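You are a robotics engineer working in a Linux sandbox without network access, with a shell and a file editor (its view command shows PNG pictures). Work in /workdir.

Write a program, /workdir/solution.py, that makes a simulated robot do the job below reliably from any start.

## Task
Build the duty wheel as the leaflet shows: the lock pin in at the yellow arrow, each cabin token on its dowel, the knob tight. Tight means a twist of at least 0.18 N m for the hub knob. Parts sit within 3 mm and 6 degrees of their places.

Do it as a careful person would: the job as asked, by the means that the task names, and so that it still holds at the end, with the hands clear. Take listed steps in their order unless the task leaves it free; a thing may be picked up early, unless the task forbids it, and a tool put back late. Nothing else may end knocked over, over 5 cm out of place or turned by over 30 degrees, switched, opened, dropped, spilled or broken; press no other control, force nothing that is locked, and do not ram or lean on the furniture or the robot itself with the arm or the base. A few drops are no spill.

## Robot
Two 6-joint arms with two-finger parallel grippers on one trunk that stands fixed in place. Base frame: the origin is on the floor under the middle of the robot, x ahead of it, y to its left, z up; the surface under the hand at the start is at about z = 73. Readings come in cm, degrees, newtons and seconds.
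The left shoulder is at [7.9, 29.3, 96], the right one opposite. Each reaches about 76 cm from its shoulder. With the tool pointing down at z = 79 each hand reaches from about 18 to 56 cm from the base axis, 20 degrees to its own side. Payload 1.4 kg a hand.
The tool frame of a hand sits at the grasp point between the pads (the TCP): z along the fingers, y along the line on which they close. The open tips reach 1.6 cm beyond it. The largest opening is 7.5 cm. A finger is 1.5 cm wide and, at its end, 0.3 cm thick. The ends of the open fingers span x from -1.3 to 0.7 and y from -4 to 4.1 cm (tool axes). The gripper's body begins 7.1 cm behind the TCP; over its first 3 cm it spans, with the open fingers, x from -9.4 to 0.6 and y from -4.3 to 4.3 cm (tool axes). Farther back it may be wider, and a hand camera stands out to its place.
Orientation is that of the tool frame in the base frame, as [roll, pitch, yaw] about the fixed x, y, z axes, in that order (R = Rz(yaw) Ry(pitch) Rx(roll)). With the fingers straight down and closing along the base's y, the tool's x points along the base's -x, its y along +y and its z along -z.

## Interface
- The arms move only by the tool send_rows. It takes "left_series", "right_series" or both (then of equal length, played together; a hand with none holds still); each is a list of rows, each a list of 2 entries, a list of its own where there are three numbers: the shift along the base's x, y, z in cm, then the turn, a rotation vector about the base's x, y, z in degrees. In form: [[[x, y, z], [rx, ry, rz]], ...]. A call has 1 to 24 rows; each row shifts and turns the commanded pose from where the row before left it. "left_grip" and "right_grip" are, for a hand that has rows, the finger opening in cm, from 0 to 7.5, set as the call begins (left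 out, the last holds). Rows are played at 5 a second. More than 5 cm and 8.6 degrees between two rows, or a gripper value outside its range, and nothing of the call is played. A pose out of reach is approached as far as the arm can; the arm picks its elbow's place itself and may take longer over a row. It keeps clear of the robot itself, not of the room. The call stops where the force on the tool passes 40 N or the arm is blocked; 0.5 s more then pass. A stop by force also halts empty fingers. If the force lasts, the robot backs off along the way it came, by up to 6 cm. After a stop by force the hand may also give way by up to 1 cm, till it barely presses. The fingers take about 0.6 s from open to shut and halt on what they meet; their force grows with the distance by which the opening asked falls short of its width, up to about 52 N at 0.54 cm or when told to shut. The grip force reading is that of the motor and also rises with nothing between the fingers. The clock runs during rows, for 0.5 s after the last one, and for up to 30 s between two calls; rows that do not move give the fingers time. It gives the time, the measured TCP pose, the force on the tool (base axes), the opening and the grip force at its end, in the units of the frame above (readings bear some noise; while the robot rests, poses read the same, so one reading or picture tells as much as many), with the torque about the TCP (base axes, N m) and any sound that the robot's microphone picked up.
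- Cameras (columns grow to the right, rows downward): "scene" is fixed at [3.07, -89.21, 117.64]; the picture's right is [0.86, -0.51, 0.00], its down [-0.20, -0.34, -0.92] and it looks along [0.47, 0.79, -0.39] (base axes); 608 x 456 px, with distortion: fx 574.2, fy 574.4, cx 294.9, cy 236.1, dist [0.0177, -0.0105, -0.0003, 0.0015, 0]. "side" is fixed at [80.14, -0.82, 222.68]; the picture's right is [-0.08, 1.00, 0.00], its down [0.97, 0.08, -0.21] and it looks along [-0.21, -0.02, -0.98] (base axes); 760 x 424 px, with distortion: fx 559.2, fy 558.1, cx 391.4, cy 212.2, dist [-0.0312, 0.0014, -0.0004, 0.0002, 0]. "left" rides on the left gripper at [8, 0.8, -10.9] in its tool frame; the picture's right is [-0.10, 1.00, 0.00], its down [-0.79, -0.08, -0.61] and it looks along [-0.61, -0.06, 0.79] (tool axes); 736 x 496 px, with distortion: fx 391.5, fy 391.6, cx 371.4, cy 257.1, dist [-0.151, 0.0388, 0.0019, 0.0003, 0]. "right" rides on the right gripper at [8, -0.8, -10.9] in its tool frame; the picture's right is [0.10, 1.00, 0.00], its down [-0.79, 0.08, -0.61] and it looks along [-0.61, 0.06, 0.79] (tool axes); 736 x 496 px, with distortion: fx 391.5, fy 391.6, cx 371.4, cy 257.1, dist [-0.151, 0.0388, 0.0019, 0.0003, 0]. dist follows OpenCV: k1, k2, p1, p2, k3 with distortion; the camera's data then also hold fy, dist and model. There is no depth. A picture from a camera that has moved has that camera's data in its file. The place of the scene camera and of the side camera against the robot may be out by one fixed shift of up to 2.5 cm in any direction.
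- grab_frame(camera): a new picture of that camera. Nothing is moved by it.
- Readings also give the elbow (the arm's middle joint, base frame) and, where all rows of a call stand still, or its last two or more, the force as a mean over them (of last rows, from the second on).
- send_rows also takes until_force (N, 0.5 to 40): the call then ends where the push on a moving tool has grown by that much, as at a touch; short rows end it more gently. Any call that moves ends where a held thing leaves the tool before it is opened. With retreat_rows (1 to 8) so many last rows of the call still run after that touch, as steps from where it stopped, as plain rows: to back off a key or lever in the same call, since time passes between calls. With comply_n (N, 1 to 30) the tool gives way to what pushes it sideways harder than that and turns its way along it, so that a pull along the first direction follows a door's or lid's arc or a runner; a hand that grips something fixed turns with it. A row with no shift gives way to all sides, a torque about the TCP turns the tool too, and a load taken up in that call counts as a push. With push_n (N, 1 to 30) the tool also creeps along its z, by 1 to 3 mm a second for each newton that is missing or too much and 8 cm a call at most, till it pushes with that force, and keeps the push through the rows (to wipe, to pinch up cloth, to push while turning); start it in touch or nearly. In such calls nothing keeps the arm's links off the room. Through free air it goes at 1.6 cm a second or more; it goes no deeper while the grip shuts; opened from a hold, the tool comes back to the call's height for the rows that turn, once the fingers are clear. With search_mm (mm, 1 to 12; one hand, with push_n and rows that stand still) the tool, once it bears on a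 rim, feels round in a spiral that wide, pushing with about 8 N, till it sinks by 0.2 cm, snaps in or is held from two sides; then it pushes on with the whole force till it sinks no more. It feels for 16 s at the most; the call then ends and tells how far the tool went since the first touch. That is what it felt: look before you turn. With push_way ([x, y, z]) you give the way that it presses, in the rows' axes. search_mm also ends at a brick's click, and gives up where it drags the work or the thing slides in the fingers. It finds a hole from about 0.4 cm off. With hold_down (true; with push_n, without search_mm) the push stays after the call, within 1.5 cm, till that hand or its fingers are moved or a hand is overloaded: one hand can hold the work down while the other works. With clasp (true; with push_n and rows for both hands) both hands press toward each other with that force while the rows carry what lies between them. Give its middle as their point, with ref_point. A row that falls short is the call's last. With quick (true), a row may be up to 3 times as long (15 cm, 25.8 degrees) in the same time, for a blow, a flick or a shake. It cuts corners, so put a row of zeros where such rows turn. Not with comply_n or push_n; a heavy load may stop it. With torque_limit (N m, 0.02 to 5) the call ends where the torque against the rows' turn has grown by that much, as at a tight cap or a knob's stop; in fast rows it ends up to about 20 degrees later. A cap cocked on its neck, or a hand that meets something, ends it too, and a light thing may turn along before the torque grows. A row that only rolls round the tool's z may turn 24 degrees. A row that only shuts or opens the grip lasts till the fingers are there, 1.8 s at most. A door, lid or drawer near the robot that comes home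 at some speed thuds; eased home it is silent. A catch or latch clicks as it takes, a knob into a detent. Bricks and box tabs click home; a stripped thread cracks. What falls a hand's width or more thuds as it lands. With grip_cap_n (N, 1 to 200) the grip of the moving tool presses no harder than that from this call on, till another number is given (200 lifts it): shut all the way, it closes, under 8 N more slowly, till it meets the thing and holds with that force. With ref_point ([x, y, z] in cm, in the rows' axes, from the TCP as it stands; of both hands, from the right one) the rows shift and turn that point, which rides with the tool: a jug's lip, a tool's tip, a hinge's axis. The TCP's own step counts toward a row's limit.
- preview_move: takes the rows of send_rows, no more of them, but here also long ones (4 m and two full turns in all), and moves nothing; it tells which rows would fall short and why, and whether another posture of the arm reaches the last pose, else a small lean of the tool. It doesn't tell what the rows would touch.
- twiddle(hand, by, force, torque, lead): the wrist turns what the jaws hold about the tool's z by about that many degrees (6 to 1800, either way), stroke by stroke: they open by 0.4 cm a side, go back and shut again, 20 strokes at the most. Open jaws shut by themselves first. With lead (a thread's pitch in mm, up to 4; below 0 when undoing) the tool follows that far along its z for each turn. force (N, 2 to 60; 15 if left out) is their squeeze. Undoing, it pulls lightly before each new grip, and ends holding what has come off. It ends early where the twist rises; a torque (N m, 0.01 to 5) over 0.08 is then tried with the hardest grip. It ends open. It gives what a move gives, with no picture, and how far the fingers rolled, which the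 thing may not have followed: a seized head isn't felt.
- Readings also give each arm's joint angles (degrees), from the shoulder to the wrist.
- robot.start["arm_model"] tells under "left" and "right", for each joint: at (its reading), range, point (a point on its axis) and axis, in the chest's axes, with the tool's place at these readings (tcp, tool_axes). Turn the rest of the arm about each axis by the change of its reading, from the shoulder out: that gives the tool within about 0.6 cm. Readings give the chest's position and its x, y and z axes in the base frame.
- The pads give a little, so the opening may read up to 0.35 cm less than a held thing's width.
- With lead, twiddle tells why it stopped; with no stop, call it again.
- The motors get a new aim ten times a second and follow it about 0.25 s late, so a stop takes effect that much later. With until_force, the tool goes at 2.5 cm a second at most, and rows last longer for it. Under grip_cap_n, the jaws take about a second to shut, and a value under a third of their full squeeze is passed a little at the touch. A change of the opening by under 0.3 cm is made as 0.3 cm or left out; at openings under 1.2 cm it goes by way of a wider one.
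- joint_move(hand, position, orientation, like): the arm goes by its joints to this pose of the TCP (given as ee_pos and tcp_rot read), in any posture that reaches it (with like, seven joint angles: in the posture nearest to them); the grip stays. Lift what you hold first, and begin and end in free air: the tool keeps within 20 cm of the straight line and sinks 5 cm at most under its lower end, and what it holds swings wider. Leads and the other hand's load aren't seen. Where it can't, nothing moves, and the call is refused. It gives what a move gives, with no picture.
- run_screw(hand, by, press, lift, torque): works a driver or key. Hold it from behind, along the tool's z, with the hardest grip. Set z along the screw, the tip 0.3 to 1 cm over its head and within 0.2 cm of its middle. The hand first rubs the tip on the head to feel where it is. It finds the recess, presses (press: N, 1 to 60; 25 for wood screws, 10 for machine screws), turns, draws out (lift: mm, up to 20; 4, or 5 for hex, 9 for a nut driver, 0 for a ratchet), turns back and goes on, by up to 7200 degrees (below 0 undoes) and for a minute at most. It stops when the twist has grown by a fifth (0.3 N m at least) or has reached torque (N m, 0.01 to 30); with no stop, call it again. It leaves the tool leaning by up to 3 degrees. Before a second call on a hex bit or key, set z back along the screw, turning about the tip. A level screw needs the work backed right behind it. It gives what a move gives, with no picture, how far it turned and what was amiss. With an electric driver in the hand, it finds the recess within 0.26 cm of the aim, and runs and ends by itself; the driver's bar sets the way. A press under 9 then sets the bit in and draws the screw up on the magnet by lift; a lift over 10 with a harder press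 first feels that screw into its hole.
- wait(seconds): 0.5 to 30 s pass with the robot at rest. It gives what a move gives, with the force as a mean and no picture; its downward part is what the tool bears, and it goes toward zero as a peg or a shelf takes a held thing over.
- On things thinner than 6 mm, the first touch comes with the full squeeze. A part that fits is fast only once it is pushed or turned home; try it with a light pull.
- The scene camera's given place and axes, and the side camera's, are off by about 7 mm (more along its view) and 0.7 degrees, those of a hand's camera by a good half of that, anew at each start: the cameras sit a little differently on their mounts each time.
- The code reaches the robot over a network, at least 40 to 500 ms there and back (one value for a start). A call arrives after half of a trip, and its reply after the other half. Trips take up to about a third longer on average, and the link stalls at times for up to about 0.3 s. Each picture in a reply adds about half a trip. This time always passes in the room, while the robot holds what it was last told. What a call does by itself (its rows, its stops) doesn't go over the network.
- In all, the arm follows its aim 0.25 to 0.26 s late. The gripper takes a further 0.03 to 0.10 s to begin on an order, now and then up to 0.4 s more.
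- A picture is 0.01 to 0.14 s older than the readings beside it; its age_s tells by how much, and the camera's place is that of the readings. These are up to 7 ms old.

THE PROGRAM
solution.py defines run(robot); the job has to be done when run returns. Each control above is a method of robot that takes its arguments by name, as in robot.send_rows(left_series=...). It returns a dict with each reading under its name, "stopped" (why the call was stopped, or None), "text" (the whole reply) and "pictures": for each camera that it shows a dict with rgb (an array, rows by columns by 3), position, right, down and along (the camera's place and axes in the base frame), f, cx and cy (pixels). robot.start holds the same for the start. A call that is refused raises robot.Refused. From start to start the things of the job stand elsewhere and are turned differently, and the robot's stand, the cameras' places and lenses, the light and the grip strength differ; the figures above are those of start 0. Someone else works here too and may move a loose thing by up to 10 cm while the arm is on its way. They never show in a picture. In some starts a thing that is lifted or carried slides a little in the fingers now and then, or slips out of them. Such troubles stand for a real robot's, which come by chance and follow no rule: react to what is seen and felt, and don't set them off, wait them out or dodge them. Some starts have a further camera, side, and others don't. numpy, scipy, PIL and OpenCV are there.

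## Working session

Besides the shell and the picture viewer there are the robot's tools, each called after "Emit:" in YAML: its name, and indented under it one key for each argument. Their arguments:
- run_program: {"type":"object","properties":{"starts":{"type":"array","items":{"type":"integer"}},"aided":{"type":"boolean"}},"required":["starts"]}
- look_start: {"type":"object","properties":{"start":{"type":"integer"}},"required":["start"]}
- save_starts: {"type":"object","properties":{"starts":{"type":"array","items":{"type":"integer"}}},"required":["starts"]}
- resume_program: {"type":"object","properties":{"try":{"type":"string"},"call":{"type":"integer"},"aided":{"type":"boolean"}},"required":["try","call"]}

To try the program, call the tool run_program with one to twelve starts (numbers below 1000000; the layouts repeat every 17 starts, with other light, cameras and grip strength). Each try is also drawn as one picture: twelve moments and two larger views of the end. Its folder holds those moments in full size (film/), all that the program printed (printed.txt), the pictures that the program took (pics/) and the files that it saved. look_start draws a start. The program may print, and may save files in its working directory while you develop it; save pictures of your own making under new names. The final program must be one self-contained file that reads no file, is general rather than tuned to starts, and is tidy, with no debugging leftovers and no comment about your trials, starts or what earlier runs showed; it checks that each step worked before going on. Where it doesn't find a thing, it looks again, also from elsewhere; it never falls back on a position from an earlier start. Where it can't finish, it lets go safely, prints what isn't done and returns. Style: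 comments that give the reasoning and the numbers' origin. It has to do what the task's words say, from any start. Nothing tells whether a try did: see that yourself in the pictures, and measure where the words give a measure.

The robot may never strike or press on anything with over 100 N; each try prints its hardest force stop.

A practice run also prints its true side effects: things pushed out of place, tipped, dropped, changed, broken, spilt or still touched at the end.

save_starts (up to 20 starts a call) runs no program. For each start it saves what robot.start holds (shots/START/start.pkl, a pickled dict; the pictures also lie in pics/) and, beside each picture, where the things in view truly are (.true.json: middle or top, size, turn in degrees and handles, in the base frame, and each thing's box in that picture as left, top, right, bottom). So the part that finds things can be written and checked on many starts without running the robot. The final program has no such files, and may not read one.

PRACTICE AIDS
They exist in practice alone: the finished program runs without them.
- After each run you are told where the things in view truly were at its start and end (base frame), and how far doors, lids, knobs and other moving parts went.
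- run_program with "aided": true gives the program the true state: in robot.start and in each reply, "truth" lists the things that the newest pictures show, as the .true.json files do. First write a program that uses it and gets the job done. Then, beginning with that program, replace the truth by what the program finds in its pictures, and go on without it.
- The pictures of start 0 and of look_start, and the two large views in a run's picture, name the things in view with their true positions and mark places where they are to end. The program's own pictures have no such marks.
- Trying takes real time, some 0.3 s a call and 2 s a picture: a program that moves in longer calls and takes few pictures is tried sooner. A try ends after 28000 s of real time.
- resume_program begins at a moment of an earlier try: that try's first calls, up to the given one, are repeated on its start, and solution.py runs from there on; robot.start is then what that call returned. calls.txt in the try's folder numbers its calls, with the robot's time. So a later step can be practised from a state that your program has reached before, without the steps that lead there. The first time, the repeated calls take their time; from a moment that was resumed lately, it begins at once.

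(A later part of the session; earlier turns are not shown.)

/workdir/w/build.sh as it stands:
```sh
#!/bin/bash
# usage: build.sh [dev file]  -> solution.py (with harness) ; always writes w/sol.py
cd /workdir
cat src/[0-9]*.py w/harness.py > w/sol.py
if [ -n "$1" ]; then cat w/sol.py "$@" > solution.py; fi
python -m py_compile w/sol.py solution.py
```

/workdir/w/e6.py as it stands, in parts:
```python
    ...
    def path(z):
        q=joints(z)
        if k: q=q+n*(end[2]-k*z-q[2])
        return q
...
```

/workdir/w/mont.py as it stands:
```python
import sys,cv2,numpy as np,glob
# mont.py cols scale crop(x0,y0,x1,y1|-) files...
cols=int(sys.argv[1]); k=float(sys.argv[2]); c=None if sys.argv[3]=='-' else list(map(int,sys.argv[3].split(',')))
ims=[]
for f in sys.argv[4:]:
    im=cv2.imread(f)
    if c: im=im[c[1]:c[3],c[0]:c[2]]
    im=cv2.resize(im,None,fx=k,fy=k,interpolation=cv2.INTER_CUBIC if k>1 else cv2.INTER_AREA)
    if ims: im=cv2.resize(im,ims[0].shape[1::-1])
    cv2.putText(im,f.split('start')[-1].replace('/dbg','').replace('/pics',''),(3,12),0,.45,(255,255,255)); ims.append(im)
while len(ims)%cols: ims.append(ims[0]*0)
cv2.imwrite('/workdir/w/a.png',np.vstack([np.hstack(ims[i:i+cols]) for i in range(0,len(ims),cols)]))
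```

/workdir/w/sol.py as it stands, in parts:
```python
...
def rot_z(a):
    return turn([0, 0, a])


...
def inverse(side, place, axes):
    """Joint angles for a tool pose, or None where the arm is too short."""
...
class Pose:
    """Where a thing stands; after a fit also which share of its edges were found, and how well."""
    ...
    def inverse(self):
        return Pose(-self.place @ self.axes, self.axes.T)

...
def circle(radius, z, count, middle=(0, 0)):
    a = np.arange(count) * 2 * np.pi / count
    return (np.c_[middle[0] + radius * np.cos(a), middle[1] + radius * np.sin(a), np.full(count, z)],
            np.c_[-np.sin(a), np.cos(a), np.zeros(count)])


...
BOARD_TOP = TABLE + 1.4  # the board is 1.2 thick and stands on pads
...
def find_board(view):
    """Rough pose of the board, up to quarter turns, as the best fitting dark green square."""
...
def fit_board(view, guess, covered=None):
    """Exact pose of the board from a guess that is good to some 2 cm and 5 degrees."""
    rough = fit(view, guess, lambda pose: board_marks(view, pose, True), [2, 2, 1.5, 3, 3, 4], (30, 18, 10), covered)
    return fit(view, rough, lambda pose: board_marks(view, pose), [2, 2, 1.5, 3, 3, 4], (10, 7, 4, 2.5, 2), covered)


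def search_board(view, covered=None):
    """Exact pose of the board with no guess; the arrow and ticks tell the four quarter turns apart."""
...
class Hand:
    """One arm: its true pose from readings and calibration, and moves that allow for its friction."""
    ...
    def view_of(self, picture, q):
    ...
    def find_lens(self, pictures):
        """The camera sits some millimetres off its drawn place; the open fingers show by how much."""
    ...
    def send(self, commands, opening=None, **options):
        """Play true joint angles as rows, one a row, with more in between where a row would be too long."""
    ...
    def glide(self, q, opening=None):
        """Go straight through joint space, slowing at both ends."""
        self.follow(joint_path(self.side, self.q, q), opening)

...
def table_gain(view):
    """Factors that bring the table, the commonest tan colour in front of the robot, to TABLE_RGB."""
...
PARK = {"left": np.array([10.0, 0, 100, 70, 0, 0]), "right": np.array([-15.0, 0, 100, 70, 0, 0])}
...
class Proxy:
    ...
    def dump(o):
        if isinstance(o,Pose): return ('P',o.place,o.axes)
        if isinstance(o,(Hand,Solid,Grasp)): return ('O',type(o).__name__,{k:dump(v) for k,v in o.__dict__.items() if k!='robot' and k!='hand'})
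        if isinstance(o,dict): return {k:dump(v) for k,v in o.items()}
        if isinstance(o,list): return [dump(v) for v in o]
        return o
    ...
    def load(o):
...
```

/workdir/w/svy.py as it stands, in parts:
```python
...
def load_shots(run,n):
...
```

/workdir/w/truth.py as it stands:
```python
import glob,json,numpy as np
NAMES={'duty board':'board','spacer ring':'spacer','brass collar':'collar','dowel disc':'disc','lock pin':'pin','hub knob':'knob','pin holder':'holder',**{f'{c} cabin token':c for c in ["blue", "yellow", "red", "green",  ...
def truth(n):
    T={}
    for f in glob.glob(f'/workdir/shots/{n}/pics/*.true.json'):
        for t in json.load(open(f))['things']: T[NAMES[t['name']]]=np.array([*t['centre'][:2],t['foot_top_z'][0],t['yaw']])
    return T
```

View /workdir/w/a.png

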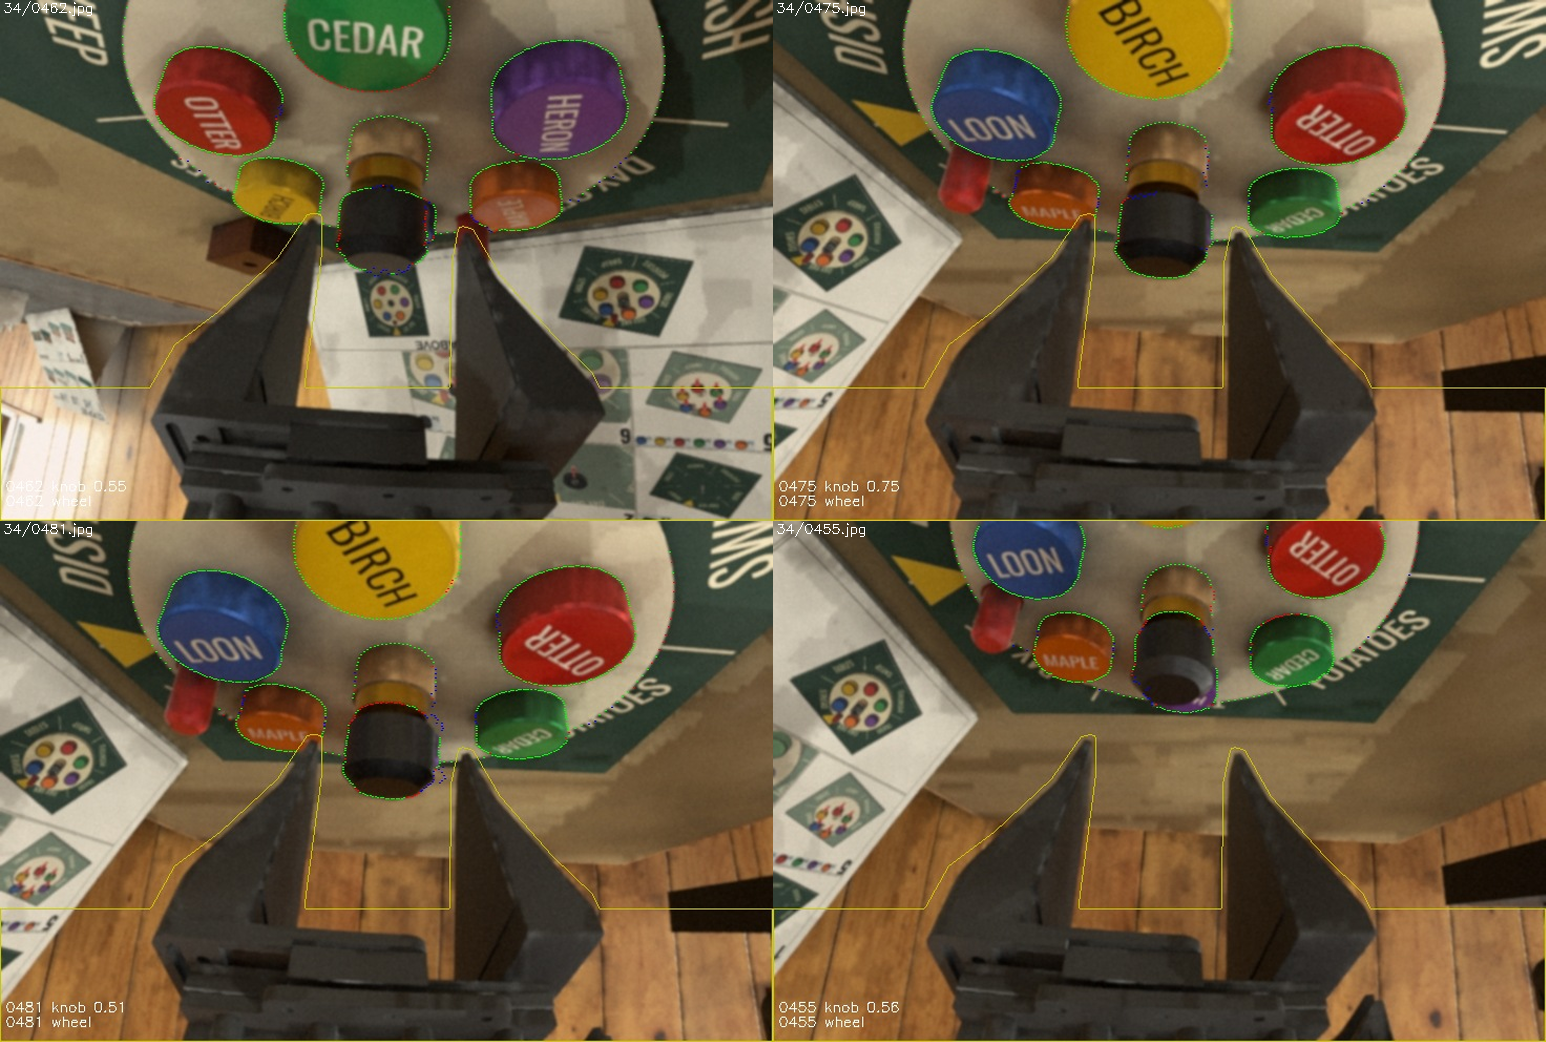

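```bash
cd /workdir; sed -n '/^\[340 /,/^\[428/p' runs/028_start34/trace.txt | grep -v held | sed 's/wheel.*F \[/F [/' | cut -c1-150 | head -70
```

```text
[340 636s] done orange [-0.01  0.06 -0.03] 0.74 0.97 ray [ 0.82  0.15 -0.56]
[340 636s] CHECKPOINT put_collar1
[340 636s] ===== collar 1.64 left 47 -18.60 -36.13 None
[343 645s] far [60.72 11.44 72.77] 0.95
[345 648s] near [60.89 11.67 72.64] 0.64 miss [0.13 0.3  0.04] J3 91
[347 652s] near [60.97 11.63 72.62] 0.59 miss [ 0.37 -0.13  0.09] J3 91
[349 656s] near [60.98 11.62 72.64] 0.60 miss [-0.05  0.13  0.06] J3 90
[350 657s] grip 2.65 41.00
[353 662s]   at [-0.1  -0.03  4.45] lean 0.55 F [-3.9, 3.4, 0.1] J3 54
[355 666s]   at [-0.34 -0.38  2.14] lean 0.46 F [-0.4, -0.1, 1.4] J3 56
[357 670s]   at [0.2  0.03 2.8 ] lean 0.59 F [-0.3, 0.2, 0.6] J3 57
[359 674s]   at [-0.05 -0.06  2.52] lean 0.21 F [-0.2, -0.7, 0.5] J3 56
[361 678s]   at [0.11 0.03 1.6 ] lean 0.48 F [-3.1, 1.6, 5.8] J3 57
[361 678s] MISSED
[363 682s]   at [ 0.03 -0.07  2.44] lean 0.27 F [-0.1, -0.7, 0.9] J3 57
[365 687s]   at [0.07 0.09 0.74] lean 0.12 F [0.2, 0.0, 0.6] J3 57
[367 689s]   at [0.08 0.01 0.67] lean 0.20 F [-3.5, 1.8, 5.5] J3 58
[367 689s] ROCK
[369 694s]   at [ 0.08 -0.03  0.63] lean 0.21 F [0.6, -1.4, 3.6] J3 57
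[369 694s] ROCK
[371 698s]   at [-0.04  0.    0.73] lean 0.31 F [1.6, -0.3, 1.3] J3 57
[371 698s] ROCK
[373 702s]   at [-0.04  0.    0.72] lean 0.32 F [-6.5, 4.6, 3.1] J3 56
[373 702s] ROCK
[375 706s]   at [-0.04 -0.01  0.7 ] lean 0.28 F [-7.4, 5.0, 5.6] J3 56
[375 706s] ROCK
[377 710s]   at [-0.05 -0.01  0.68] lean 0.21 F [-7.9, 5.8, 5.1] J3 57
[377 710s] ROCK
[379 715s]   at [-0.05 -0.02  0.68] lean 0.49 F [-9.6, 5.3, 5.7] J3 58
[379 715s] ROCK
[381 719s]   at [-0.05 -0.02  0.67] lean 0.39 F [-1.5, 1.1, 3.8] J3 57
[381 719s] ROCK
[383 723s]   at [-0.24  0.11  0.76] lean 0.26 F [-0.9, -0.4, 5.4] J3 57
[383 723s] TROUBLE the collar does not go home
[392 740s] CHECKPOINT put_collar2
[392 740s] ===== collar 1.61 left 47 -18.71 -36.12 None
[394 742s] far [61.73 11.2  72.98] 0.97
[396 746s] near [61.86 11.27 72.7 ] 0.79 miss [-0.22  0.11 -0.6 ] J3 87
[398 749s] near [61.86 11.26 72.68] 0.60 miss [0.07 0.08 0.03] J3 87
[399 751s] grip 2.63 41.20
[402 756s]   at [-0.16  0.04  4.6 ] lean 0.50 F [-4.0, 4.2, 0.1] J3 55
[404 760s]   at [-0.2  -0.31  2.48] lean 0.26 F [0.5, 0.1, 0.5] J3 57
[406 764s]   at [ 0.05 -0.16  2.7 ] lean 0.16 F [0.3, -0.3, 0.5] J3 57
[408 768s]   at [0.09 0.09 0.76] lean 0.34 F [-0.9, -0.4, 1.0] J3 59
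[410 770s]   at [ 0.12 -0.1   0.56] lean 0.63 F [-4.3, 2.9, 3.9] J3 59
[410 770s] ROCK
[412 774s]   at [ 0.11 -0.11  0.56] lean 1.00 F [0.3, -1.0, 2.9] J3 60
[412 774s] ROCK
[414 779s]   at [ 0.1  -0.11  0.55] lean 0.61 F [1.5, -1.1, 1.1] J3 59
[414 779s] ROCK
[416 783s]   at [ 0.1  -0.12  0.53] lean 0.65 F [-5.5, 1.6, 3.1] J3 59
[416 783s] ROCK
[418 787s]   at [ 0.1  -0.13  0.53] lean 0.76 F [-6.0, 5.8, 4.2] J3 59
[418 787s] ROCK
[420 791s]   at [ 0.1  -0.13  0.53] lean 1.02 F [-7.2, 4.7, 4.5] J3 59
[420 791s] ROCK
[422 796s]   at [ 0.1  -0.13  0.52] lean 0.60 F [-8.4, 4.5, 6.6] J3 58
[422 796s] ROCK
[424 800s]   at [-0.08  0.02  0.  ] lean 1.95 F [-0.1, -1.0, 4.2] J3 59
[428 805s] done collar [-0.05 -0.05  0.09] 0.82 0.82 ray [ 0.64 -0.55 -0.54]
```

```bash
cd /workdir; grep -vE "held|  at |near|far|CHECK|miss|stroke" runs/028_start36/trace.txt | cut -c1-130 | sed -n '3,200p' | awk '{k=$3; if(k==p && (k=="ROCK"||k=="MISSED"||k=="grip")){c++} else {if(c)print "   ...x"c+1; c=0; print}; p=k}' | head -90
```

```text
[50 82s] ===== spacer 1.87 left 30 -9.47 -38.09 None
[59 105s] grip 4.87 43.00
[76 131s] done spacer [-0.05  0.03  0.02] 0.72 0.72 ray [ 0.5  -0.46 -0.73]
[76 131s] ===== disc 0.59 right 15 -7.01 21.96 None
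[87 158s] grip 3.11 42.50
[110 193s] disc [-0.01 -0.08  0.95] 0.67 0.15 0.86 221 0.98 142 [0.01 0.01 0.01 0.06 0.04 0.05]
[112 195s] disc [-0.01 -0.08  0.94] 0.67 0.21 0.94 245 0.98 134 [0.01 0.02 0.01 0.07 0.05 0.05]
[112 195s] ===== pin 1.17 right 35 6.37 23.76 None
[119 207s] grip 1.66 39.70
[136 236s] done pin [-0.12  0.27 -0.26] 0.95 1.00 ray [ 0.6   0.31 -0.74]
[136 236s] ===== blue 1.14 right 25 68.22 21.43 None
[143 249s] grip 4.05 42.20
[150 265s] MISSED
[158 278s] done blue [-0.02  0.05 -0.06] 1.00 1.00 ray [ 0.59  0.29 -0.76]
[158 278s] ===== yellow 1.79 left 40 -16.88 -42.75 None
[166 295s] grip 4.03 42.20
[177 318s] MISSED
[189 339s] done yellow [ 0.03  0.01 -0.03] 0.98 0.98 ray [ 0.53 -0.56 -0.63]
[189 339s] ===== red 1.93 right 44 88.03 26.45 None
[200 364s] grip 4.05 42.50
[213 388s] done red [-0.03  0.03 -0.05] 1.00 1.00 ray [ 0.69  0.4  -0.61]
[213 388s] ===== green 0.59 right 8 60.18 33.85 None
[220 400s] grip 4.09 43.20
[233 422s] done green [-0.   -0.01 -0.01] 1.00 1.00 ray [ 0.38  0.31 -0.87]
[233 422s] ===== purple 1.12 left 20 9.99 -32.53 None
[241 439s] grip 4.07 42.50
[254 462s] done purple [ 0.    0.05 -0.05] 1.00 1.00 ray [ 0.47 -0.37 -0.8 ]
[254 462s] ===== orange 1.66 left 40 2.12 -32.37 None
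[261 476s] grip 4.05 43.00
[274 499s] done orange [ 0.03  0.05 -0.05] 0.96 0.96 ray [ 0.62 -0.47 -0.63]
[274 499s] ===== collar 1.17 left 35 -14.04 -38.12 None
[281 511s] grip 2.65 43.00
[296 536s] done collar [-0.04  0.03  0.05] 0.83 0.83 ray [ 0.55 -0.49 -0.68]
[296 536s] ===== knob 1.20 left 35 8.34 -43.12 None
[303 550s] grip 3.28 42.60
[312 569s] MISSED
   ...x2
[328 599s] done knob [ 0.19  0.13 -0.12] 0.47 0.49 ray [ 0.47 -0.53 -0.7 ]
[330 602s] done knob [ 0.12  0.18 -0.16] 0.68 0.68 ray [ 0.55 -0.44 -0.71]
[330 602s] screw right 20 -52.82 107.18
[333 611s] knob [-0.51 -0.23  3.85] 0.49 0.62 board [51.81 -5.86 74.4 ] -90.53
[334 611s] done knob [-0.5  -0.23 -0.94] 0.52 0.62 ray [-0.22  0.59 -0.78]
[336 616s] done knob [-0.01  0.04 -0.07] 0.77 0.77 ray [ 0.52  0.25 -0.82]
[336 616s] TROUBLE the knob was lost from sight
[338 620s] screw right 20 -52.70 107.30
[340 624s] knob [-0.44 -0.22  3.95] 0.51 0.62 board [51.94 -6.17 74.4 ] -90.86
[342 629s] knob [-0.07 -0.06  4.8 ] 0.51 0.58 board [51.87 -5.81 74.4 ] -90.40
[345 636s] grip 3.32 5.90
[349 643s] knob [0.07 0.1  4.71] 0.54 0.55 board [51.84 -6.34 74.4 ] -90.80
[352 650s] knob [-0.04  0.01  4.76] 0.43 0.48 board [51.9  -6.16 74.4 ] -90.93
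[353 650s] done knob [-0.15 -0.07 -0.13] 0.43 0.48 ray [-0.28  0.7  -0.65]
[355 657s] done knob [-0.06  0.15 -0.26] 0.87 0.87 ray [ 0.5   0.26 -0.83]
[355 657s] TROUBLE the knob was lost from sight
[357 660s] screw right 30 -52.72 107.28
[359 665s] knob [-0.17 -0.07  4.63] 0.43 0.47 board [51.84 -6.19 74.4 ] -91.08
[360 665s] done knob [-0.17 -0.07 -0.17] 0.44 0.48 ray [-0.25  0.69 -0.67]
[362 670s] done knob [-0.05  0.12 -0.2 ] 0.84 0.84 ray [ 0.51  0.26 -0.82]
[362 670s] TROUBLE the knob was lost from sight
[364 674s] screw right 40 -52.66 107.34
[366 678s] knob [0.41 0.36 5.03] 0.46 0.51 board [51.96 -6.19 74.4 ] -91.20
[367 678s] done knob [0.4  0.36 0.23] 0.47 0.52 ray [-0.28  0.77 -0.57]
[369 683s] done knob [-0.06  0.13 -0.2 ] 0.87 0.87 ray [ 0.51  0.26 -0.82]
[369 683s] TROUBLE the knob was lost from sight
[371 688s] screw right 47 -52.68 107.32
[373 692s] knob [-0.59 -0.19  4.55] 0.51 0.59 board [52.39 -6.07 74.4 ] -91.06
[374 692s] done knob [-0.7  -0.22 -0.28] 0.53 0.66 ray [-0.29  0.84 -0.46]
[376 697s] done knob [-0.08  0.15 -0.26] 0.91 0.91 ray [ 0.49  0.26 -0.83]
[376 697s] TROUBLE the knob was lost from sight
[378 701s] screw left 44 -98.12 21.88
[381 709s] knob [-0.05  0.08  4.76] 0.50 0.57 board [52.16 -6.21 74.4 ] -90.49
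[383 714s] knob [-0.06  0.19  4.75] 0.90 0.93 board [52.2  -6.05 74.4 ] -90.67
[384 716s] grip 3.36 9.40
[387 722s] knob [ 0.19 -0.07  4.69] 0.69 0.72 board [51.89 -6.37 74.4 ] -90.97
[389 727s] knob [-0.04  0.15  4.72] 0.82 0.85 board [51.97 -6.34 74.4 ] -91.06
[390 729s] grip 3.36 9.30
[393 735s] knob [ 0.12 -0.06  4.67] 0.68 0.68 board [51.94 -6.29 74.4 ] -90.94
[395 740s] knob [-0.06  0.15  4.67] 0.77 0.80 board [51.99 -6.33 74.4 ] -91.12
[396 743s] grip 3.34 7.90
[400 753s] knob [-0.05  0.16  4.63] 0.81 0.83 board [51.96 -6.33 74.4 ] -91.07
[401 756s] grip 3.28 5.50
[405 767s] knob [-0.05  0.18  4.58] 0.69 0.72 board [51.98 -6.35 74.4 ] -91.05
[406 769s] grip 3.34 6.90
[410 780s] knob [-0.05  0.18  4.54] 0.74 0.74 board [51.92 -6.27 74.4 ] -91.05
[412 784s] grip 3.32 6.00
[416 794s] knob [ 0.42 -0.81  4.68] 0.73 0.74 board [51.96 -6.32 74.4 ] -91.10
[417 794s] done knob [-0.05  0.13 -0.29] 0.56 0.61 ray [ 0.9   0.29 -0.32]
[417 794s] TROUBLE the knob was lost from sight
[419 799s] screw left 44 -98.32 21.68
[421 800s] knob [-0.05  0.07  4.52] 0.60 0.62 board [52.1  -6.26 74.4 ] -90.62
[423 805s] knob [ 0.42 -0.77  4.67] 0.70 0.71 board [52.18 -6.03 74.4 ] -90.61
```

```bash
cd /workdir; for d in runs/02[5-8]_*; do awk -v d=$d '/=====/{if(n)printf "%s%s/%s:%d,%d ",substr(n,1,3),substr(h,1,1),p,m,r; n=$4;h=$6;p=$7;m=0;r=0} /MISSED/{m++} /ROCK/{r++} END{printf "%s%s/%s:%d,%d  <%s\n",substr(n,1,3),substr(h,1,1),p,m,r,substr(d,6)}' $d/trace.txt | cut -c1-230; done; grep -B1 ROCK runs/02[5-8]_*/trace.txt | grep -v ROCK | grep " at " | sed 's/wheel.*F \[/F [/; s/runs.0//; s/.trace.txt//' | grep -v start34 | cut -c1-120 | head -50
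```

```text
spa/:0,0 spa/:0,0 spa/:0,0 spa/:0,0 spa/:0,0 spa/:0,0 spa/:0,0 spa/:0,0 spa/:0,0  <026_start17
spal/15:0,0 disr/0:0,0 pinr/35:1,0 blul/15:0,0 blul/15:0,0 blur/15:0,0 yell/30:0,0 redr/40:0,0 grer/20:0,0 purl/8:0,0 oral/15:0,0 coll/40:0,0 knol/20:17,0 knol/15:17,0 knol/25:0,0  <026_start23
spal/20:0,0 disr/15:0,1 pinr/40:0,1 blur/44:0,0 blur/47:0,0 blur/50:0,0 blur/54:0,0 blur/40:0,0 blur/54:0,0 blur/40:0,0 blur/47:0,0 blur/54:0,0  <026_start25
/:0,0  <027_start25
spa/:0,0 spal/47:0,0 spa/:0,0 spal/47:0,0 spal/47:0,0 disr/30:0,0 pinr/47:0,0 blur/47:0,0 blur/47:0,0 blur/47:2,0 yelr/44:0,0 redl/40:0,0 grer/20:0,0 purl/35:0,0 orar/44:0,0 coll/47:1,8 coll/47:0,7 knol/47:1,0 knor/30:0,0 knor/25:
spa/:0,0 spal/35:0,0 disr/30:0,0 pinr/44:0,0 blul/-30:0,0 blur/35:0,0 yell/30:0,0 redl/15:0,0 grel/8:0,0 purl/35:0,0 oral/30:0,0 coll/20:0,0 knol/25:1,0  <028_start35
spal/30:0,0 disr/15:0,0 pinr/35:0,0 blur/25:1,0 yell/40:1,0 redr/44:0,0 grer/8:0,0 purl/20:0,0 oral/40:0,0 coll/35:0,0 knol/35:2,0 knol/35:0,0 knol/50:0,0 knol/25:0,0 knor/8:7,0 knol/15:0,0 knol/15:0,0 knor/8:3,0 knol/8:0,0  <028_
/:0,0  <028_start39
spal/20:0,0 disr/15:0,0 pinr/44:0,0 blul/-15:0,0 blur/20:0,0 yell/30:0,0 redl/15:0,0 grer/15:0,0 purl/15:0,0  <028_start42
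spal/15:1,0 disr/30:0,0 pinr/47:0,0 blul/40:1,0 yell/25:0,0 redl/15:0,0 grel/0:0,0 purl/8:0,0 oral/25:0,0 coll/20:0,0 knol/30:1,0  <028_start44
spar/30:0,0 disr/30:0,0  <028_start45
spal/30:0,0 disr/20:0,0 pinr/30:0,0 blul/20:0,0 yell/30:0,0 redl/30:1,0 grel/20:0,0 purl/8:0,0 oral/8:0,0 coll/20:0,0 knol/20:1,0  <028_start46
spal/30:0,0 disr/20:0,0 pinr/57:0,0 blur/25:0,0 yell/40:5,0 redl/25:0,0 grel/15:0,0 purl/25:0,0 oral/40:0,0 colr/50:0,0 knol/30:1,0  <028_start47
/:0,0  <028_start48
spar/0:0,0 disr/0:0,0 pinr/47:0,0 blur/15:0,0 yell/50:0,0 yell/47:0,0 redl/40:0,0 grer/25:0,0 purl/35:0,0 oral/50:0,0  <028_start49
spal/44:0,0 disr/0:0,0 pinr/35:0,0 blul/15:3,0  <028_start50
26_start25-[109 197s]   at [ 0.01 -0.14  0.49] lean 0.17 F [-2.4, -1.6, 0.0] J3 60
26_start25-[155 279s]   at [0.09 0.04 0.31] lean 1.10 F [-2.5, -0.5, 4.2] J3 94awk: fatal: cannot open file `runs/025_start11/trace.txt' for reading: No such file or directory
```

```bash
cd /workdir; grep -H TROUBLE runs/028_*/trace.txt | grep -v "no hand can" | sed 's/runs.028_start//; s/.trace.txt//' | awk '{k=$1;$1=$2="";print substr(k,1,2),$0}' | sort | uniq -c; grep -B3 "missed the hub" runs/028_*/trace.txt | cut -c1-170; grep -B6 "blue is not" runs/028_start34/trace.txt | cut -c1-150;  grep -B5 " is not wh" runs/028_start49/trace.txt | cut -c1-150; python - <<'EOF'
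import sys; sys.path.insert(0,'w')
from truth import truth
import numpy as np
np.set_printoptions(precision=1,suppress=True)
for n in list(range(17))+[45]:
    T=truth(n); d=lambda p:min(np.hypot(p[0]-6,p[1]-s) for s in(30,-30))
    print(n,'board',T['board'][[0,1,3]],'pin',T['pin'][:2],'%.1f'%d(T['pin']),'far:',{k:round(d(v)) for k,v in T.items() if d(v)>60 and k not in('pin','holder')})
EOF
```

```text
      2 34   TROUBLE the blue is not where it was
      8 34   TROUBLE the board is not where it was
      1 34   TROUBLE the collar does not go home
      1 34   TROUBLE the fingers missed the hub
      1 34   TROUBLE the knob did not stay in its place
      1 35   TROUBLE the knob was lost from sight
      7 36   TROUBLE the board is not where it was
      1 36   TROUBLE the knob did not stay in its place
      1 36   TROUBLE the knob is not where it was
      7 36   TROUBLE the knob was lost from sight
      1 49   TROUBLE the orange is not where it was
      1 49   TROUBLE the yellow is not where it was
runs/028_start34/trace.txt-[130 236s] CHECKPOINT turn_arrow1
runs/028_start34/trace.txt-[132 239s] disc [-0.05 -0.08  0.96] -10.44 0.17 0.92 257 0.97 149 [0.01 0.02 0.01 0.05 0.05 0.07]
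runs/028_start34/trace.txt-[134 245s] grip 2.47 0.30
runs/028_start34/trace.txt:[134 245s] TROUBLE the fingers missed the hub
[164 298s]   at [ 0.31  0.18 -0.1 ] lean 0.54 wheel [58.57 -8.36 74.49] 0.30 0.74 228 F [0.3, 0.5, 1.5] J3 59
[168 303s] done pin [-0.07 -0.1  -0.02] 0.88 0.90 ray [ 0.71  0.3  -0.63]
[168 303s] CHECKPOINT put_blue1
[168 303s] ===== blue 2.27 right 47 76.47 7.42 None
[170 308s] far [42.3  24.18 73.55] 1.00
[172 311s] near [42.11 24.24 73.55] 0.88 miss [0.25 0.12 0.31] J3 53
[174 315s] TROUBLE the blue is not where it was
[176 319s] CHECKPOINT put_blue2
[180 327s] ===== blue 2.15 right 47 76.35 7.42 None
[184 336s] far [42.27 24.18 73.56] 1.00
[186 340s] near [42.1  24.23 73.58] 0.88 miss [-0.01  0.21  0.15] J3 53
[188 344s] TROUBLE the blue is not where it was
[157 277s] done blue [-0.01 -0.01 -0.03] 1.00 1.00 ray [ 0.55  0.15 -0.82]
[157 277s] CHECKPOINT put_yellow1
[157 277s] ===== yellow 2.78 left 50 -26.22 -39.03 None
[160 285s] far [65.27  7.5  72.6 ] 1.00
[162 288s] near [65.45  7.86 72.4 ] 0.61 miss [ 0.1   0.41 -0.32] J3 73
[164 292s] TROUBLE the yellow is not where it was
--
[254 456s] done purple [-0.01 -0.    0.  ] 1.00 1.00 ray [ 0.52 -0.52 -0.68]
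[254 456s] CHECKPOINT put_orange1
[254 456s] ===== orange 2.30 left 50 -34.50 -39.43 None
[256 460s] far [57.97 11.85 72.56] 1.00
[258 463s] near [57.97 11.85 72.24] 0.27 miss [ 0.09  0.06 -0.1 ] J3 102
[260 467s] TROUBLE the orange is not where it was
0 board [ 58.4  -7.9 -89. ] pin [ 65.2 -39.7] 60.0 far: {'spacer': 71}
1 board [ 52.7   2.6 -91. ] pin [ 55.  -27.4] 49.1 far: {'spacer': 68, 'purple': 60}
2 board [ 52.5  -6.  -90. ] pin [ 62.4 -23.4] 56.8 far: {'collar': 60}
3 board [ 52.8   3.7 -91. ] pin [ 68.7 -14.4] 64.6 far: {}
4 board [ 52.5 -11.  -90. ] pin [ 68.7 -30.3] 62.7 far: {}
5 board [ 52.    7.5 -90. ] pin [ 68.3 -14.2] 64.3 far: {'spacer': 67, 'knob': 61}
6 board [45.9 -4.9 -3. ] pin [ 65.2 -16.8] 60.7 far: {'collar': 63}
7 board [47.7  5.2 -1. ] pin [ 56.9 -17.4] 52.4 far: {}
8 board [ 50.6  -2.5 -91. ] pin [ 71.2 -25.6] 65.3 far: {'collar': 63}
9 board [ 52.4  -1.6 -88. ] pin [ 59.5 -26.4] 53.6 far: {'collar': 62}
10 board [ 52.5   4.  -90. ] pin [ 60.2 -29.6] 54.2 far: {}
11 board [ 57.5  -6.  -90. ] pin [ 75.7 -14.7] 71.4 far: {}
12 board [49.2 -0.1 -4. ] pin [ 60.8 -25.8] 55.0 far: {}
13 board [ 51.8  -5.4 -92. ] pin [ 74.2 -33.6] 68.3 far: {}
14 board [ 52.5  -6.  -90. ] pin [ 67.8 -24.2] 62.1 far: {}
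15 board [ 51.  -11.4 -94. ] pin [ 70.3 -15.9] 65.8 far: {}
16 board [ 37.5 -15.7  98. ] pin [ 64.9 -20.9] 59.6 far: {'spacer': 65, 'knob': 63}
45 board [ 57.5  -6.  -90. ] pin [ 75.7 -14.7] 71.4 far: {}
```

```bash
cd /workdir; python w/mont.py 3 1.3 170,0,570,300 runs/028_start34/dbg/{0132,0172,0174}.jpg runs/028_start49/dbg/{0162,0164,0258,0260,0256}.jpg runs/028_start34/dbg/0188.jpg; sed -n '/^\[130 /,/^\[141/p' runs/028_start34/trace.txt | cut -c1-120; sed -n '131,136p' runs/028_start34/calls.txt
```

```text
[130 236s] disc [-0.03 -0.02  0.95] -10.42 0.14 0.95 272 0.98 128 [0.02 0.02 0.01 0.06 0.05 0.08]
[130 236s] CHECKPOINT turn_arrow1
[132 239s] disc [-0.05 -0.08  0.96] -10.44 0.17 0.92 257 0.97 149 [0.01 0.02 0.01 0.05 0.05 0.07]
[134 245s] grip 2.47 0.30
[134 245s] TROUBLE the fingers missed the hub
[136 249s] CHECKPOINT turn_arrow2
[138 251s] disc [ 0.01 -0.14  0.96] -13.58 0.13 0.90 255 0.97 148 [0.01 0.02 0.01 0.06 0.05 0.07]
[140 257s] grip 3.17 20.20
[141 259s] turned 13.58 13.08
131 239.1 s send_rows
132 239.2 s grab_frame
133 243.5 s send_rows
134 245.1 s send_rows
135 246.5 s send_rows
136 248.9 s send_rows
```

View /workdir/w/a.png

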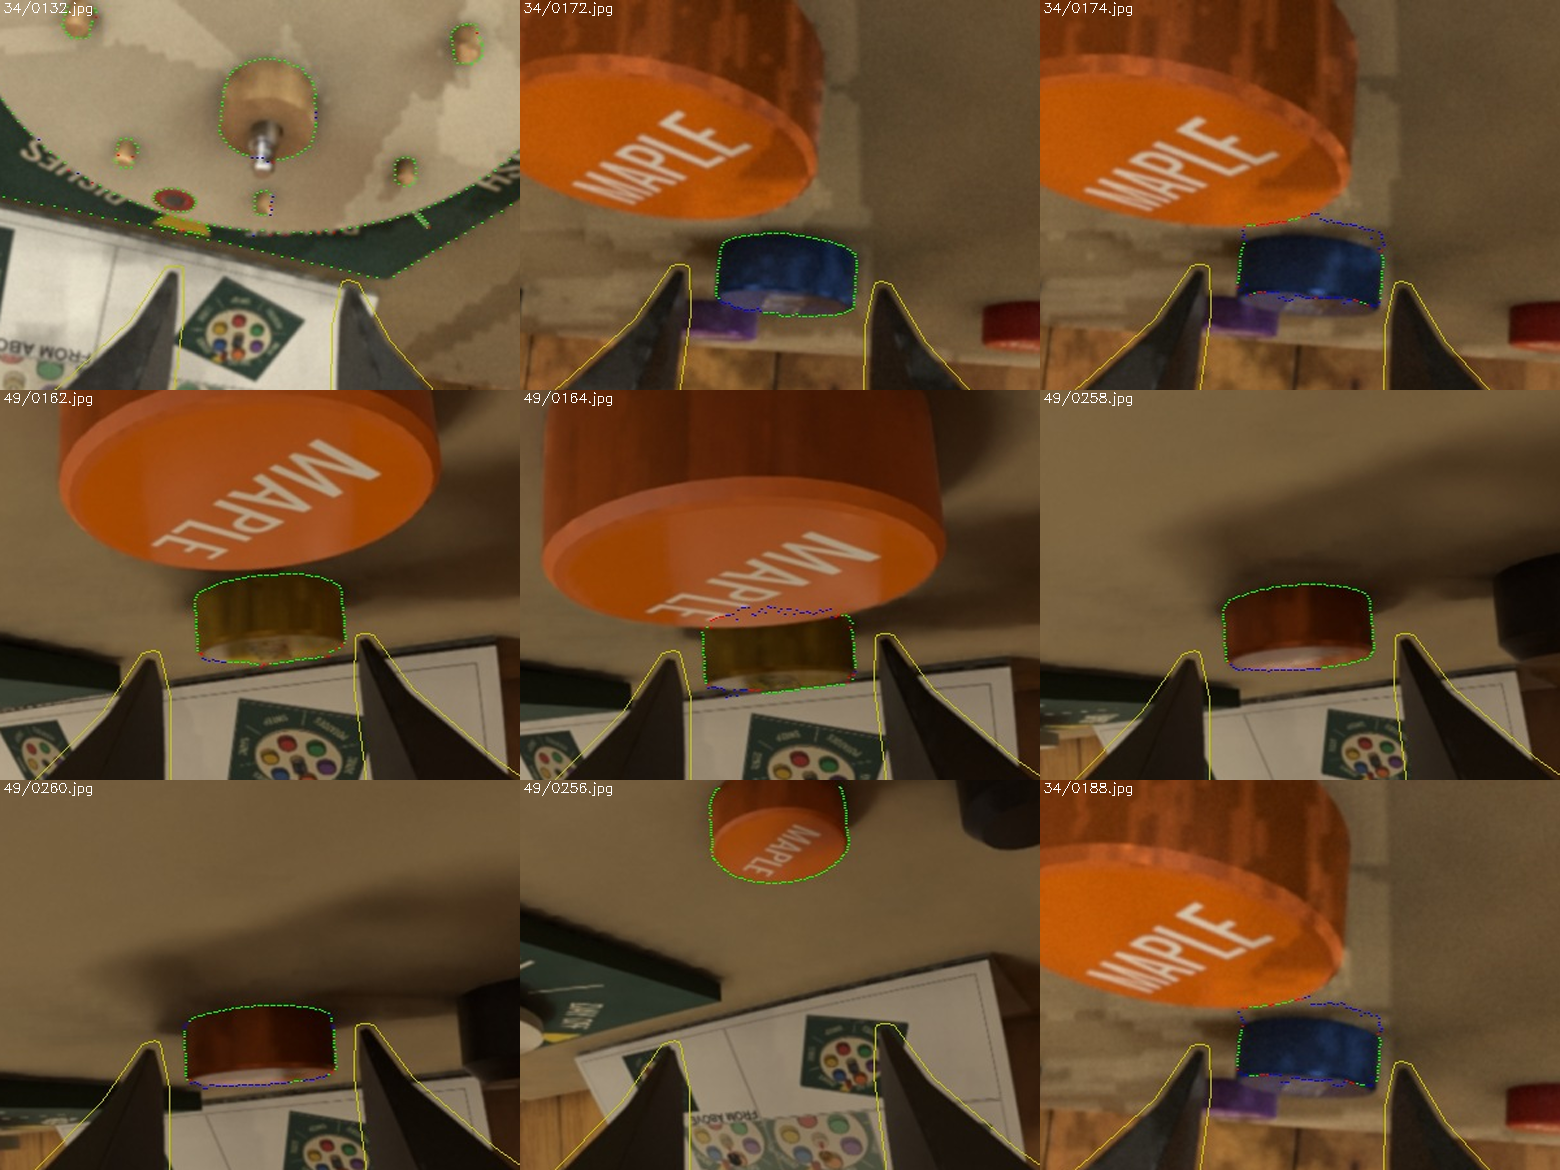

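```bash
cd /workdir; cat > w/t36.py <<'EOF'
import sys; sys.path.insert(0,'/workdir/w')
from svy import *
ims=[]
for n in (45,34,48):
    hands,shots=load_shots(f'028_start{n}',n); T=truth(n); hand=hands[0]
    own=[hand.view_of(p,q) for p,q in shots[hand.side]]
    hand.find_lens([v.picture for v in own]); g0=hand.gain; hand.gain = hand.gain * np.median([table_gain(view) for view in own], axis=0)
    print(n,g0,hand.gain)
    B=Pose([*T['board'][:2],BOARD_TOP],rot_z(T['board'][3]))
    for k,view in enumerate(own[:7]):
        view=hand.view_of(view.picture,view.read); s=search_board(view); f=fit_board(view,B); r=find_board(view)
        print(' ',k,np.round(view.read),'rough',r and (r.place,r.yaw),'search',s and (round(s.share,2),s.count),'guess',round(f.share,2),f.count,f.place)
        if k in(0,2,3,4):
            im=np.uint8(view.rgb.clip(0,255))[:,:,::-1].copy()
            for r_,m in zip(f.rows,f.miss): cv2.circle(im,tuple(np.int32(r_[3:5])),2,(0,255,0) if r_[7] and abs(m)<1.5 else (0,0,255),-1)
            ims.append(cv2.resize(im,None,fx=.53,fy=.53,interpolation=cv2.INTER_AREA))
cv2.imwrite('w/a.png',np.vstack([np.hstack(ims[i:i+4]) for i in range(0,len(ims),4)]))
EOF
python w/t36.py
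```

```text
45 [0.98 0.95 0.87] [1.06 1.04 0.98]
  0 [-40.  56.  28.  77.  -0.   1.] rough (array([ 63.5, -12. ,  74.4]), 87.0) search None guess 0.38 130 [58.83 -8.92 74.81]
  1 [-51.  62.  31.  68.  23.  48.] rough (array([61.5, -8.5, 74.4]), 6.000000000000001) search None guess 0.28 94 [60.04 -7.72 72.35]
  2 [-40.  61.  39.  56.   0.   1.] rough (array([ 63.5, -12. ,  74.4]), 87.0) search None guess 0.23 80 [57.9  -8.87 76.19]
  3 [-25.  59.  37.  66. -31. -60.] rough (array([ 62.5, -13.5,  74.4]), 87.0) search None guess 0.27 70 [59.23 -7.57 73.86]
  4 [-36.  57.  47.  49. -10. -20.] rough (array([ 58.5, -12. ,  74.4]), 84.0) search None guess 0.21 60 [58.39 -6.72 75.51]
  5 [-48.  26.  90.  31.  14.  20.] rough (array([ 59. , -12.5,  74.4]), 87.0) search None guess 0.23 86 [59.39 -8.43 74.64]
  6 [-17.   5.  94.  81.  -0.  61.] rough (array([58. , -7.5, 74.4]), 87.0) search (0.89, 184) guess 0.43 100 [58.07 -7.45 75.45]
34 [0.95 0.91 0.85] [1.02 1.01 0.96]
  0 [-40.  51.  39.  64.  -0.   1.] rough (array([59. , -8.5, 74.4]), 87.0) search (0.98, 281) guess 0.98 281 [58.69 -8.43 74.62]
  1 [-54.  58.  46.  50.  32.  48.] rough (array([60.5, -7.5, 74.4]), 87.0) search (0.98, 321) guess 0.98 321 [58.76 -8.27 75.  ]
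  2 [-40.  65.  33.  51.   1.   1.] rough (array([59.5, -8. , 74.4]), 87.0) search None guess 0.97 238 [58.89 -8.24 74.67]
  3 [-27.  62.  37.  60. -27. -46.] rough (array([59. , -9. , 74.4]), 87.0) search (0.98, 277) guess 0.98 277 [58.7  -8.48 74.7 ]
  4 [-35.  60.  45.  45. -13. -20.] rough (array([59.5, -9. , 74.4]), 87.0) search None guess 0.37 77 [58.72 -6.04 74.62]
  5 [-47.  34.  78.  35.  13.  19.] rough (array([60. , -8.5, 74.4]), 87.0) search (0.95, 323) guess 0.95 323 [58.88 -8.39 74.94]
  6 [-17.   5.  93.  81.   0.  61.] rough (array([55.5, -8. , 74.4]), 87.0) search (0.94, 201) guess 0.5 111 [56.53 -7.4  74.76]
48 [1.06 1.04 0.99] [1.2  1.19 1.13]
  0 [-46.  38.  60.  62.   0.   1.] rough (array([53.5, -4.5, 74.4]), 87.0) search (1.0, 306) guess 1.0 306 [53.22 -4.95 74.53]
  1 [-58.  54.  44.  67.  26.  60.] rough (array([53.5, -5.5, 74.4]), 87.0) search (1.0, 367) guess 0.35 128 [53.5 -5.  74.5]
  2 [-46.  57.  43.  59.   1.   1.] rough (array([53.5, -5. , 74.4]), 87.0) search (1.0, 229) guess 1.0 229 [53.16 -5.27 74.66]
  3 [-35.  57.  38.  73. -21. -57.] rough (array([53. , -4. , 74.4]), 87.0) search (1.0, 242) guess 1.0 242 [52.8  -5.32 74.28]
  4 [-41.  44.  71.  39. -11. -21.] rough (array([53. , -4.5, 74.4]), 87.0) search (1.0, 237) guess 1.0 237 [52.96 -5.64 74.46]
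  5 [-55.  17. 103.  27.  14.  21.] rough (array([54. , -4.5, 74.4]), 87.0) search (1.0, 363) guess 1.0 363 [53.49 -4.99 74.73]
  6 [-16.   5.  93.  81.  -0.  60.] rough (array([49. , -4. , 74.4]), 87.0) search (0.97, 226) guess 0.42 93 [50.83 -4.15 74.28]
```

View /workdir/w/a.png

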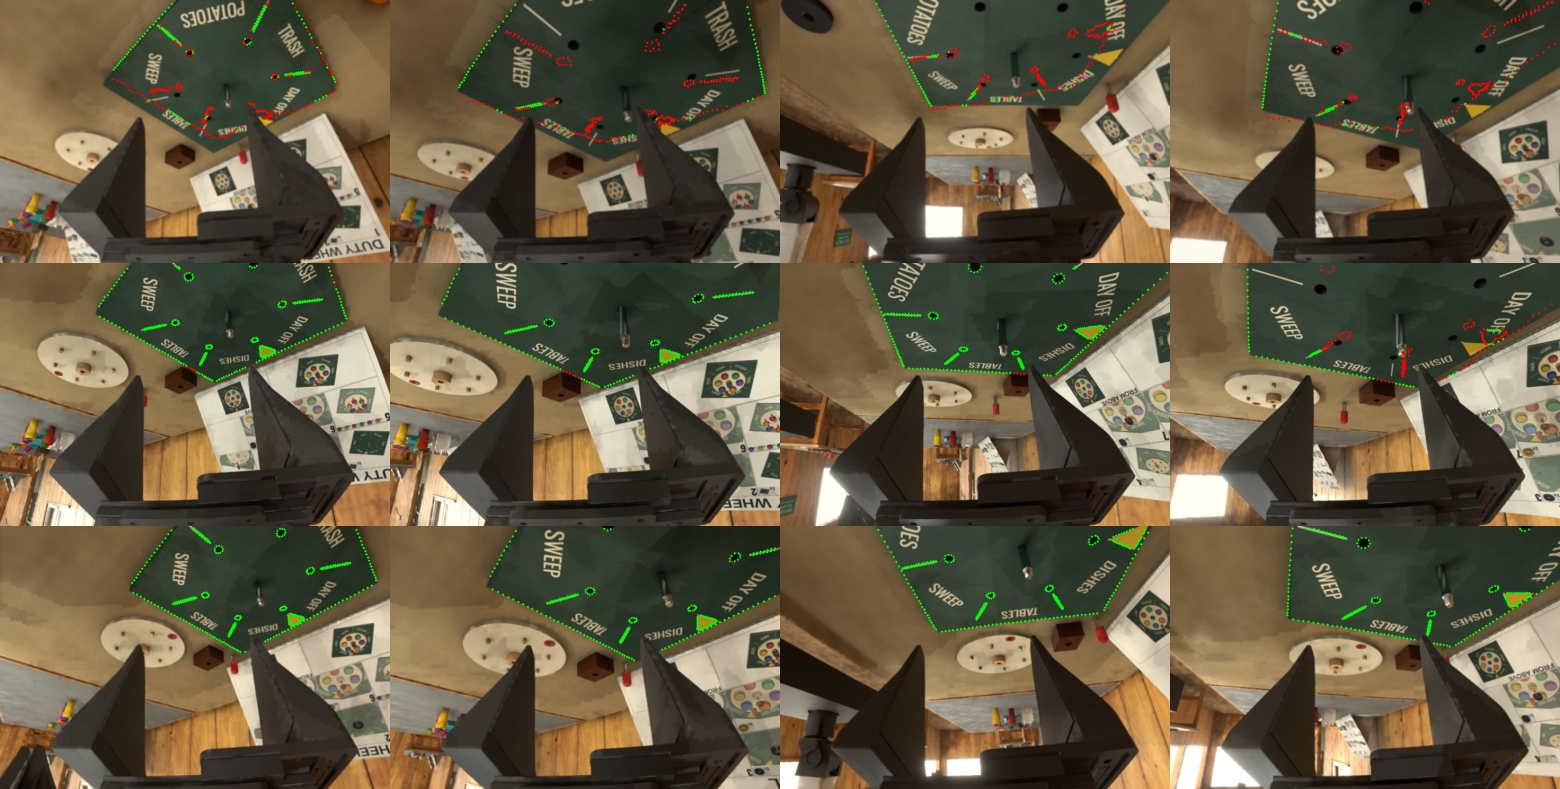

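```bash
cd /workdir; python - <<'EOF'
import sys; sys.path.insert(0,'w')
from truth import truth
import numpy as np,json
np.set_printoptions(precision=1,suppress=True)
for n in list(range(17)):
    T=truth(n); print(n,'pin',T['pin'][:3],'holder',T['holder'],'d %.1f'%np.hypot(*(T['pin']-T['holder'])[:2]),'board',T['board'][:2],'disc',T['disc'][:2])
print([t for t in json.load(open('shots/45/pics/000_side.true.json'))['things'] if 'pin' in t['name']])
EOF
python - <<'EOF'
import cv2
a=cv2.imread('/workdir/shots/45/pics/000_side.png'); b=cv2.imread('/workdir/shots/45/pics/000_scene.png')
import numpy as np
cv2.imwrite('/workdir/w/a.png',np.hstack([cv2.resize(a[60:424,150:600],None,fx=1.6,fy=1.6)[:580],cv2.resize(b,None,fx=1.3,fy=1.3)[:580]]))
EOF
```

```text
0 pin [ 65.2 -39.7  73. ] holder [ 67.5 -28.   73.  -90. ] d 11.9 board [58.4 -7.9] disc [ 48.6 -40. ]
1 pin [ 55.  -27.4  73. ] holder [ 62.5 -18.   73.  -90. ] d 12.0 board [52.7  2.6] disc [ 37.3 -33.7]
2 pin [ 62.4 -23.4  73. ] holder [ 62.5 -28.   73.  -90. ] d 4.6 board [52.5 -6. ] disc [ 42.9 -39.9]
3 pin [ 68.7 -14.4  73. ] holder [ 62.5 -18.   73.  -90. ] d 7.2 board [52.8  3.7] disc [ 41.3 -30.3]
4 pin [ 68.7 -30.3  73. ] holder [ 62.5 -33.   73.  -90. ] d 6.8 board [ 52.5 -11. ] disc [ 35.2 -45.3]
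5 pin [ 68.3 -14.2  73. ] holder [ 62.5 -18.   73.  -90. ] d 6.9 board [52.   7.5] disc [ 44.5 -27. ]Traceback (most recent call last):
  File "<stdin>", line 6, in <module>
KeyError: 'holder'
```

View /workdir/w/a.png

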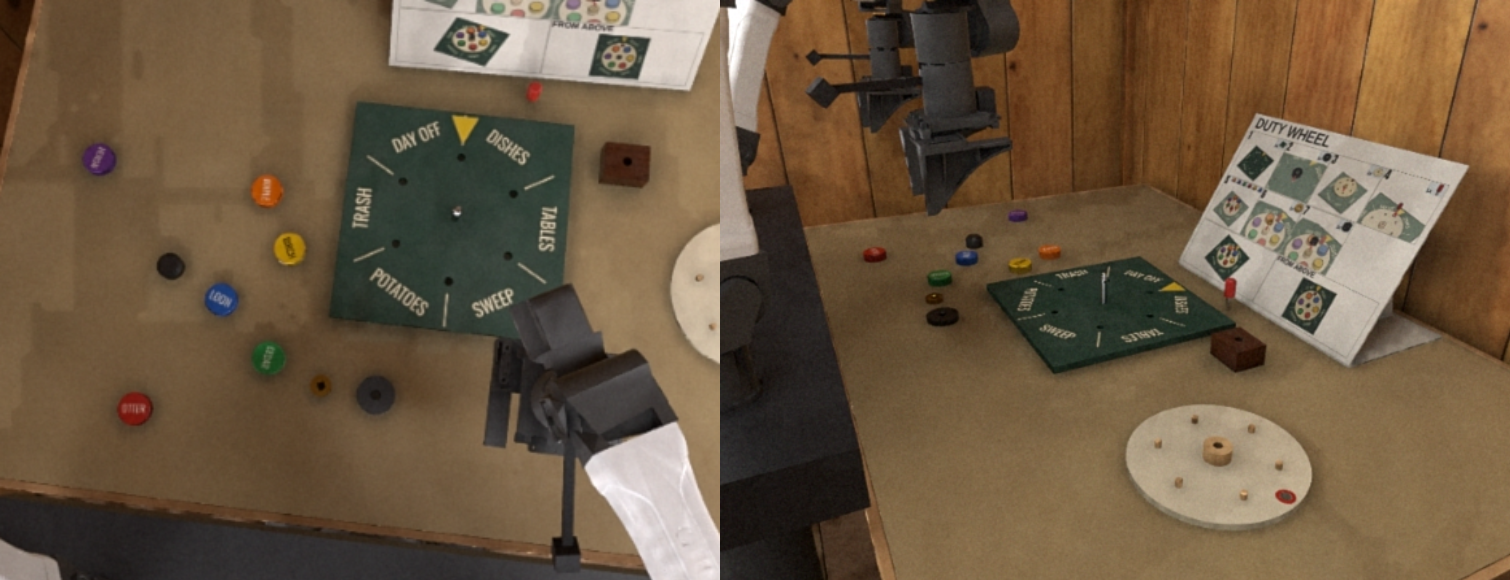

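```bash
cd /workdir; cat > w/e10.py <<'EOF'


@guarded
def run(robot):
    rng=np.random.default_rng(1); out=[]
    for side in ('left','right'):
        hand=Hand(robot,side)
        for base in ([0,30,85,60,0,0],[0,50,50,40,0,0]):
            base=np.array(base,float); hand.glide(base)
            for k in range(14):
                hand.send([base+rng.uniform(-4,4,6)*[1,.7,.7,1,1,1]]*4)
                r=hand.reply; out.append((side,inverse(side,*hand.command),hand.read,r[side+'_ft_force'],r.get(side+'_mean force'),r[side+'_wrist_torque']))
        hand.glide(PARK[side])
    pickle.dump(out,open('k.pkl','wb'))
EOF
bash w/build.sh w/e10.py
```

```text
(no output)
```

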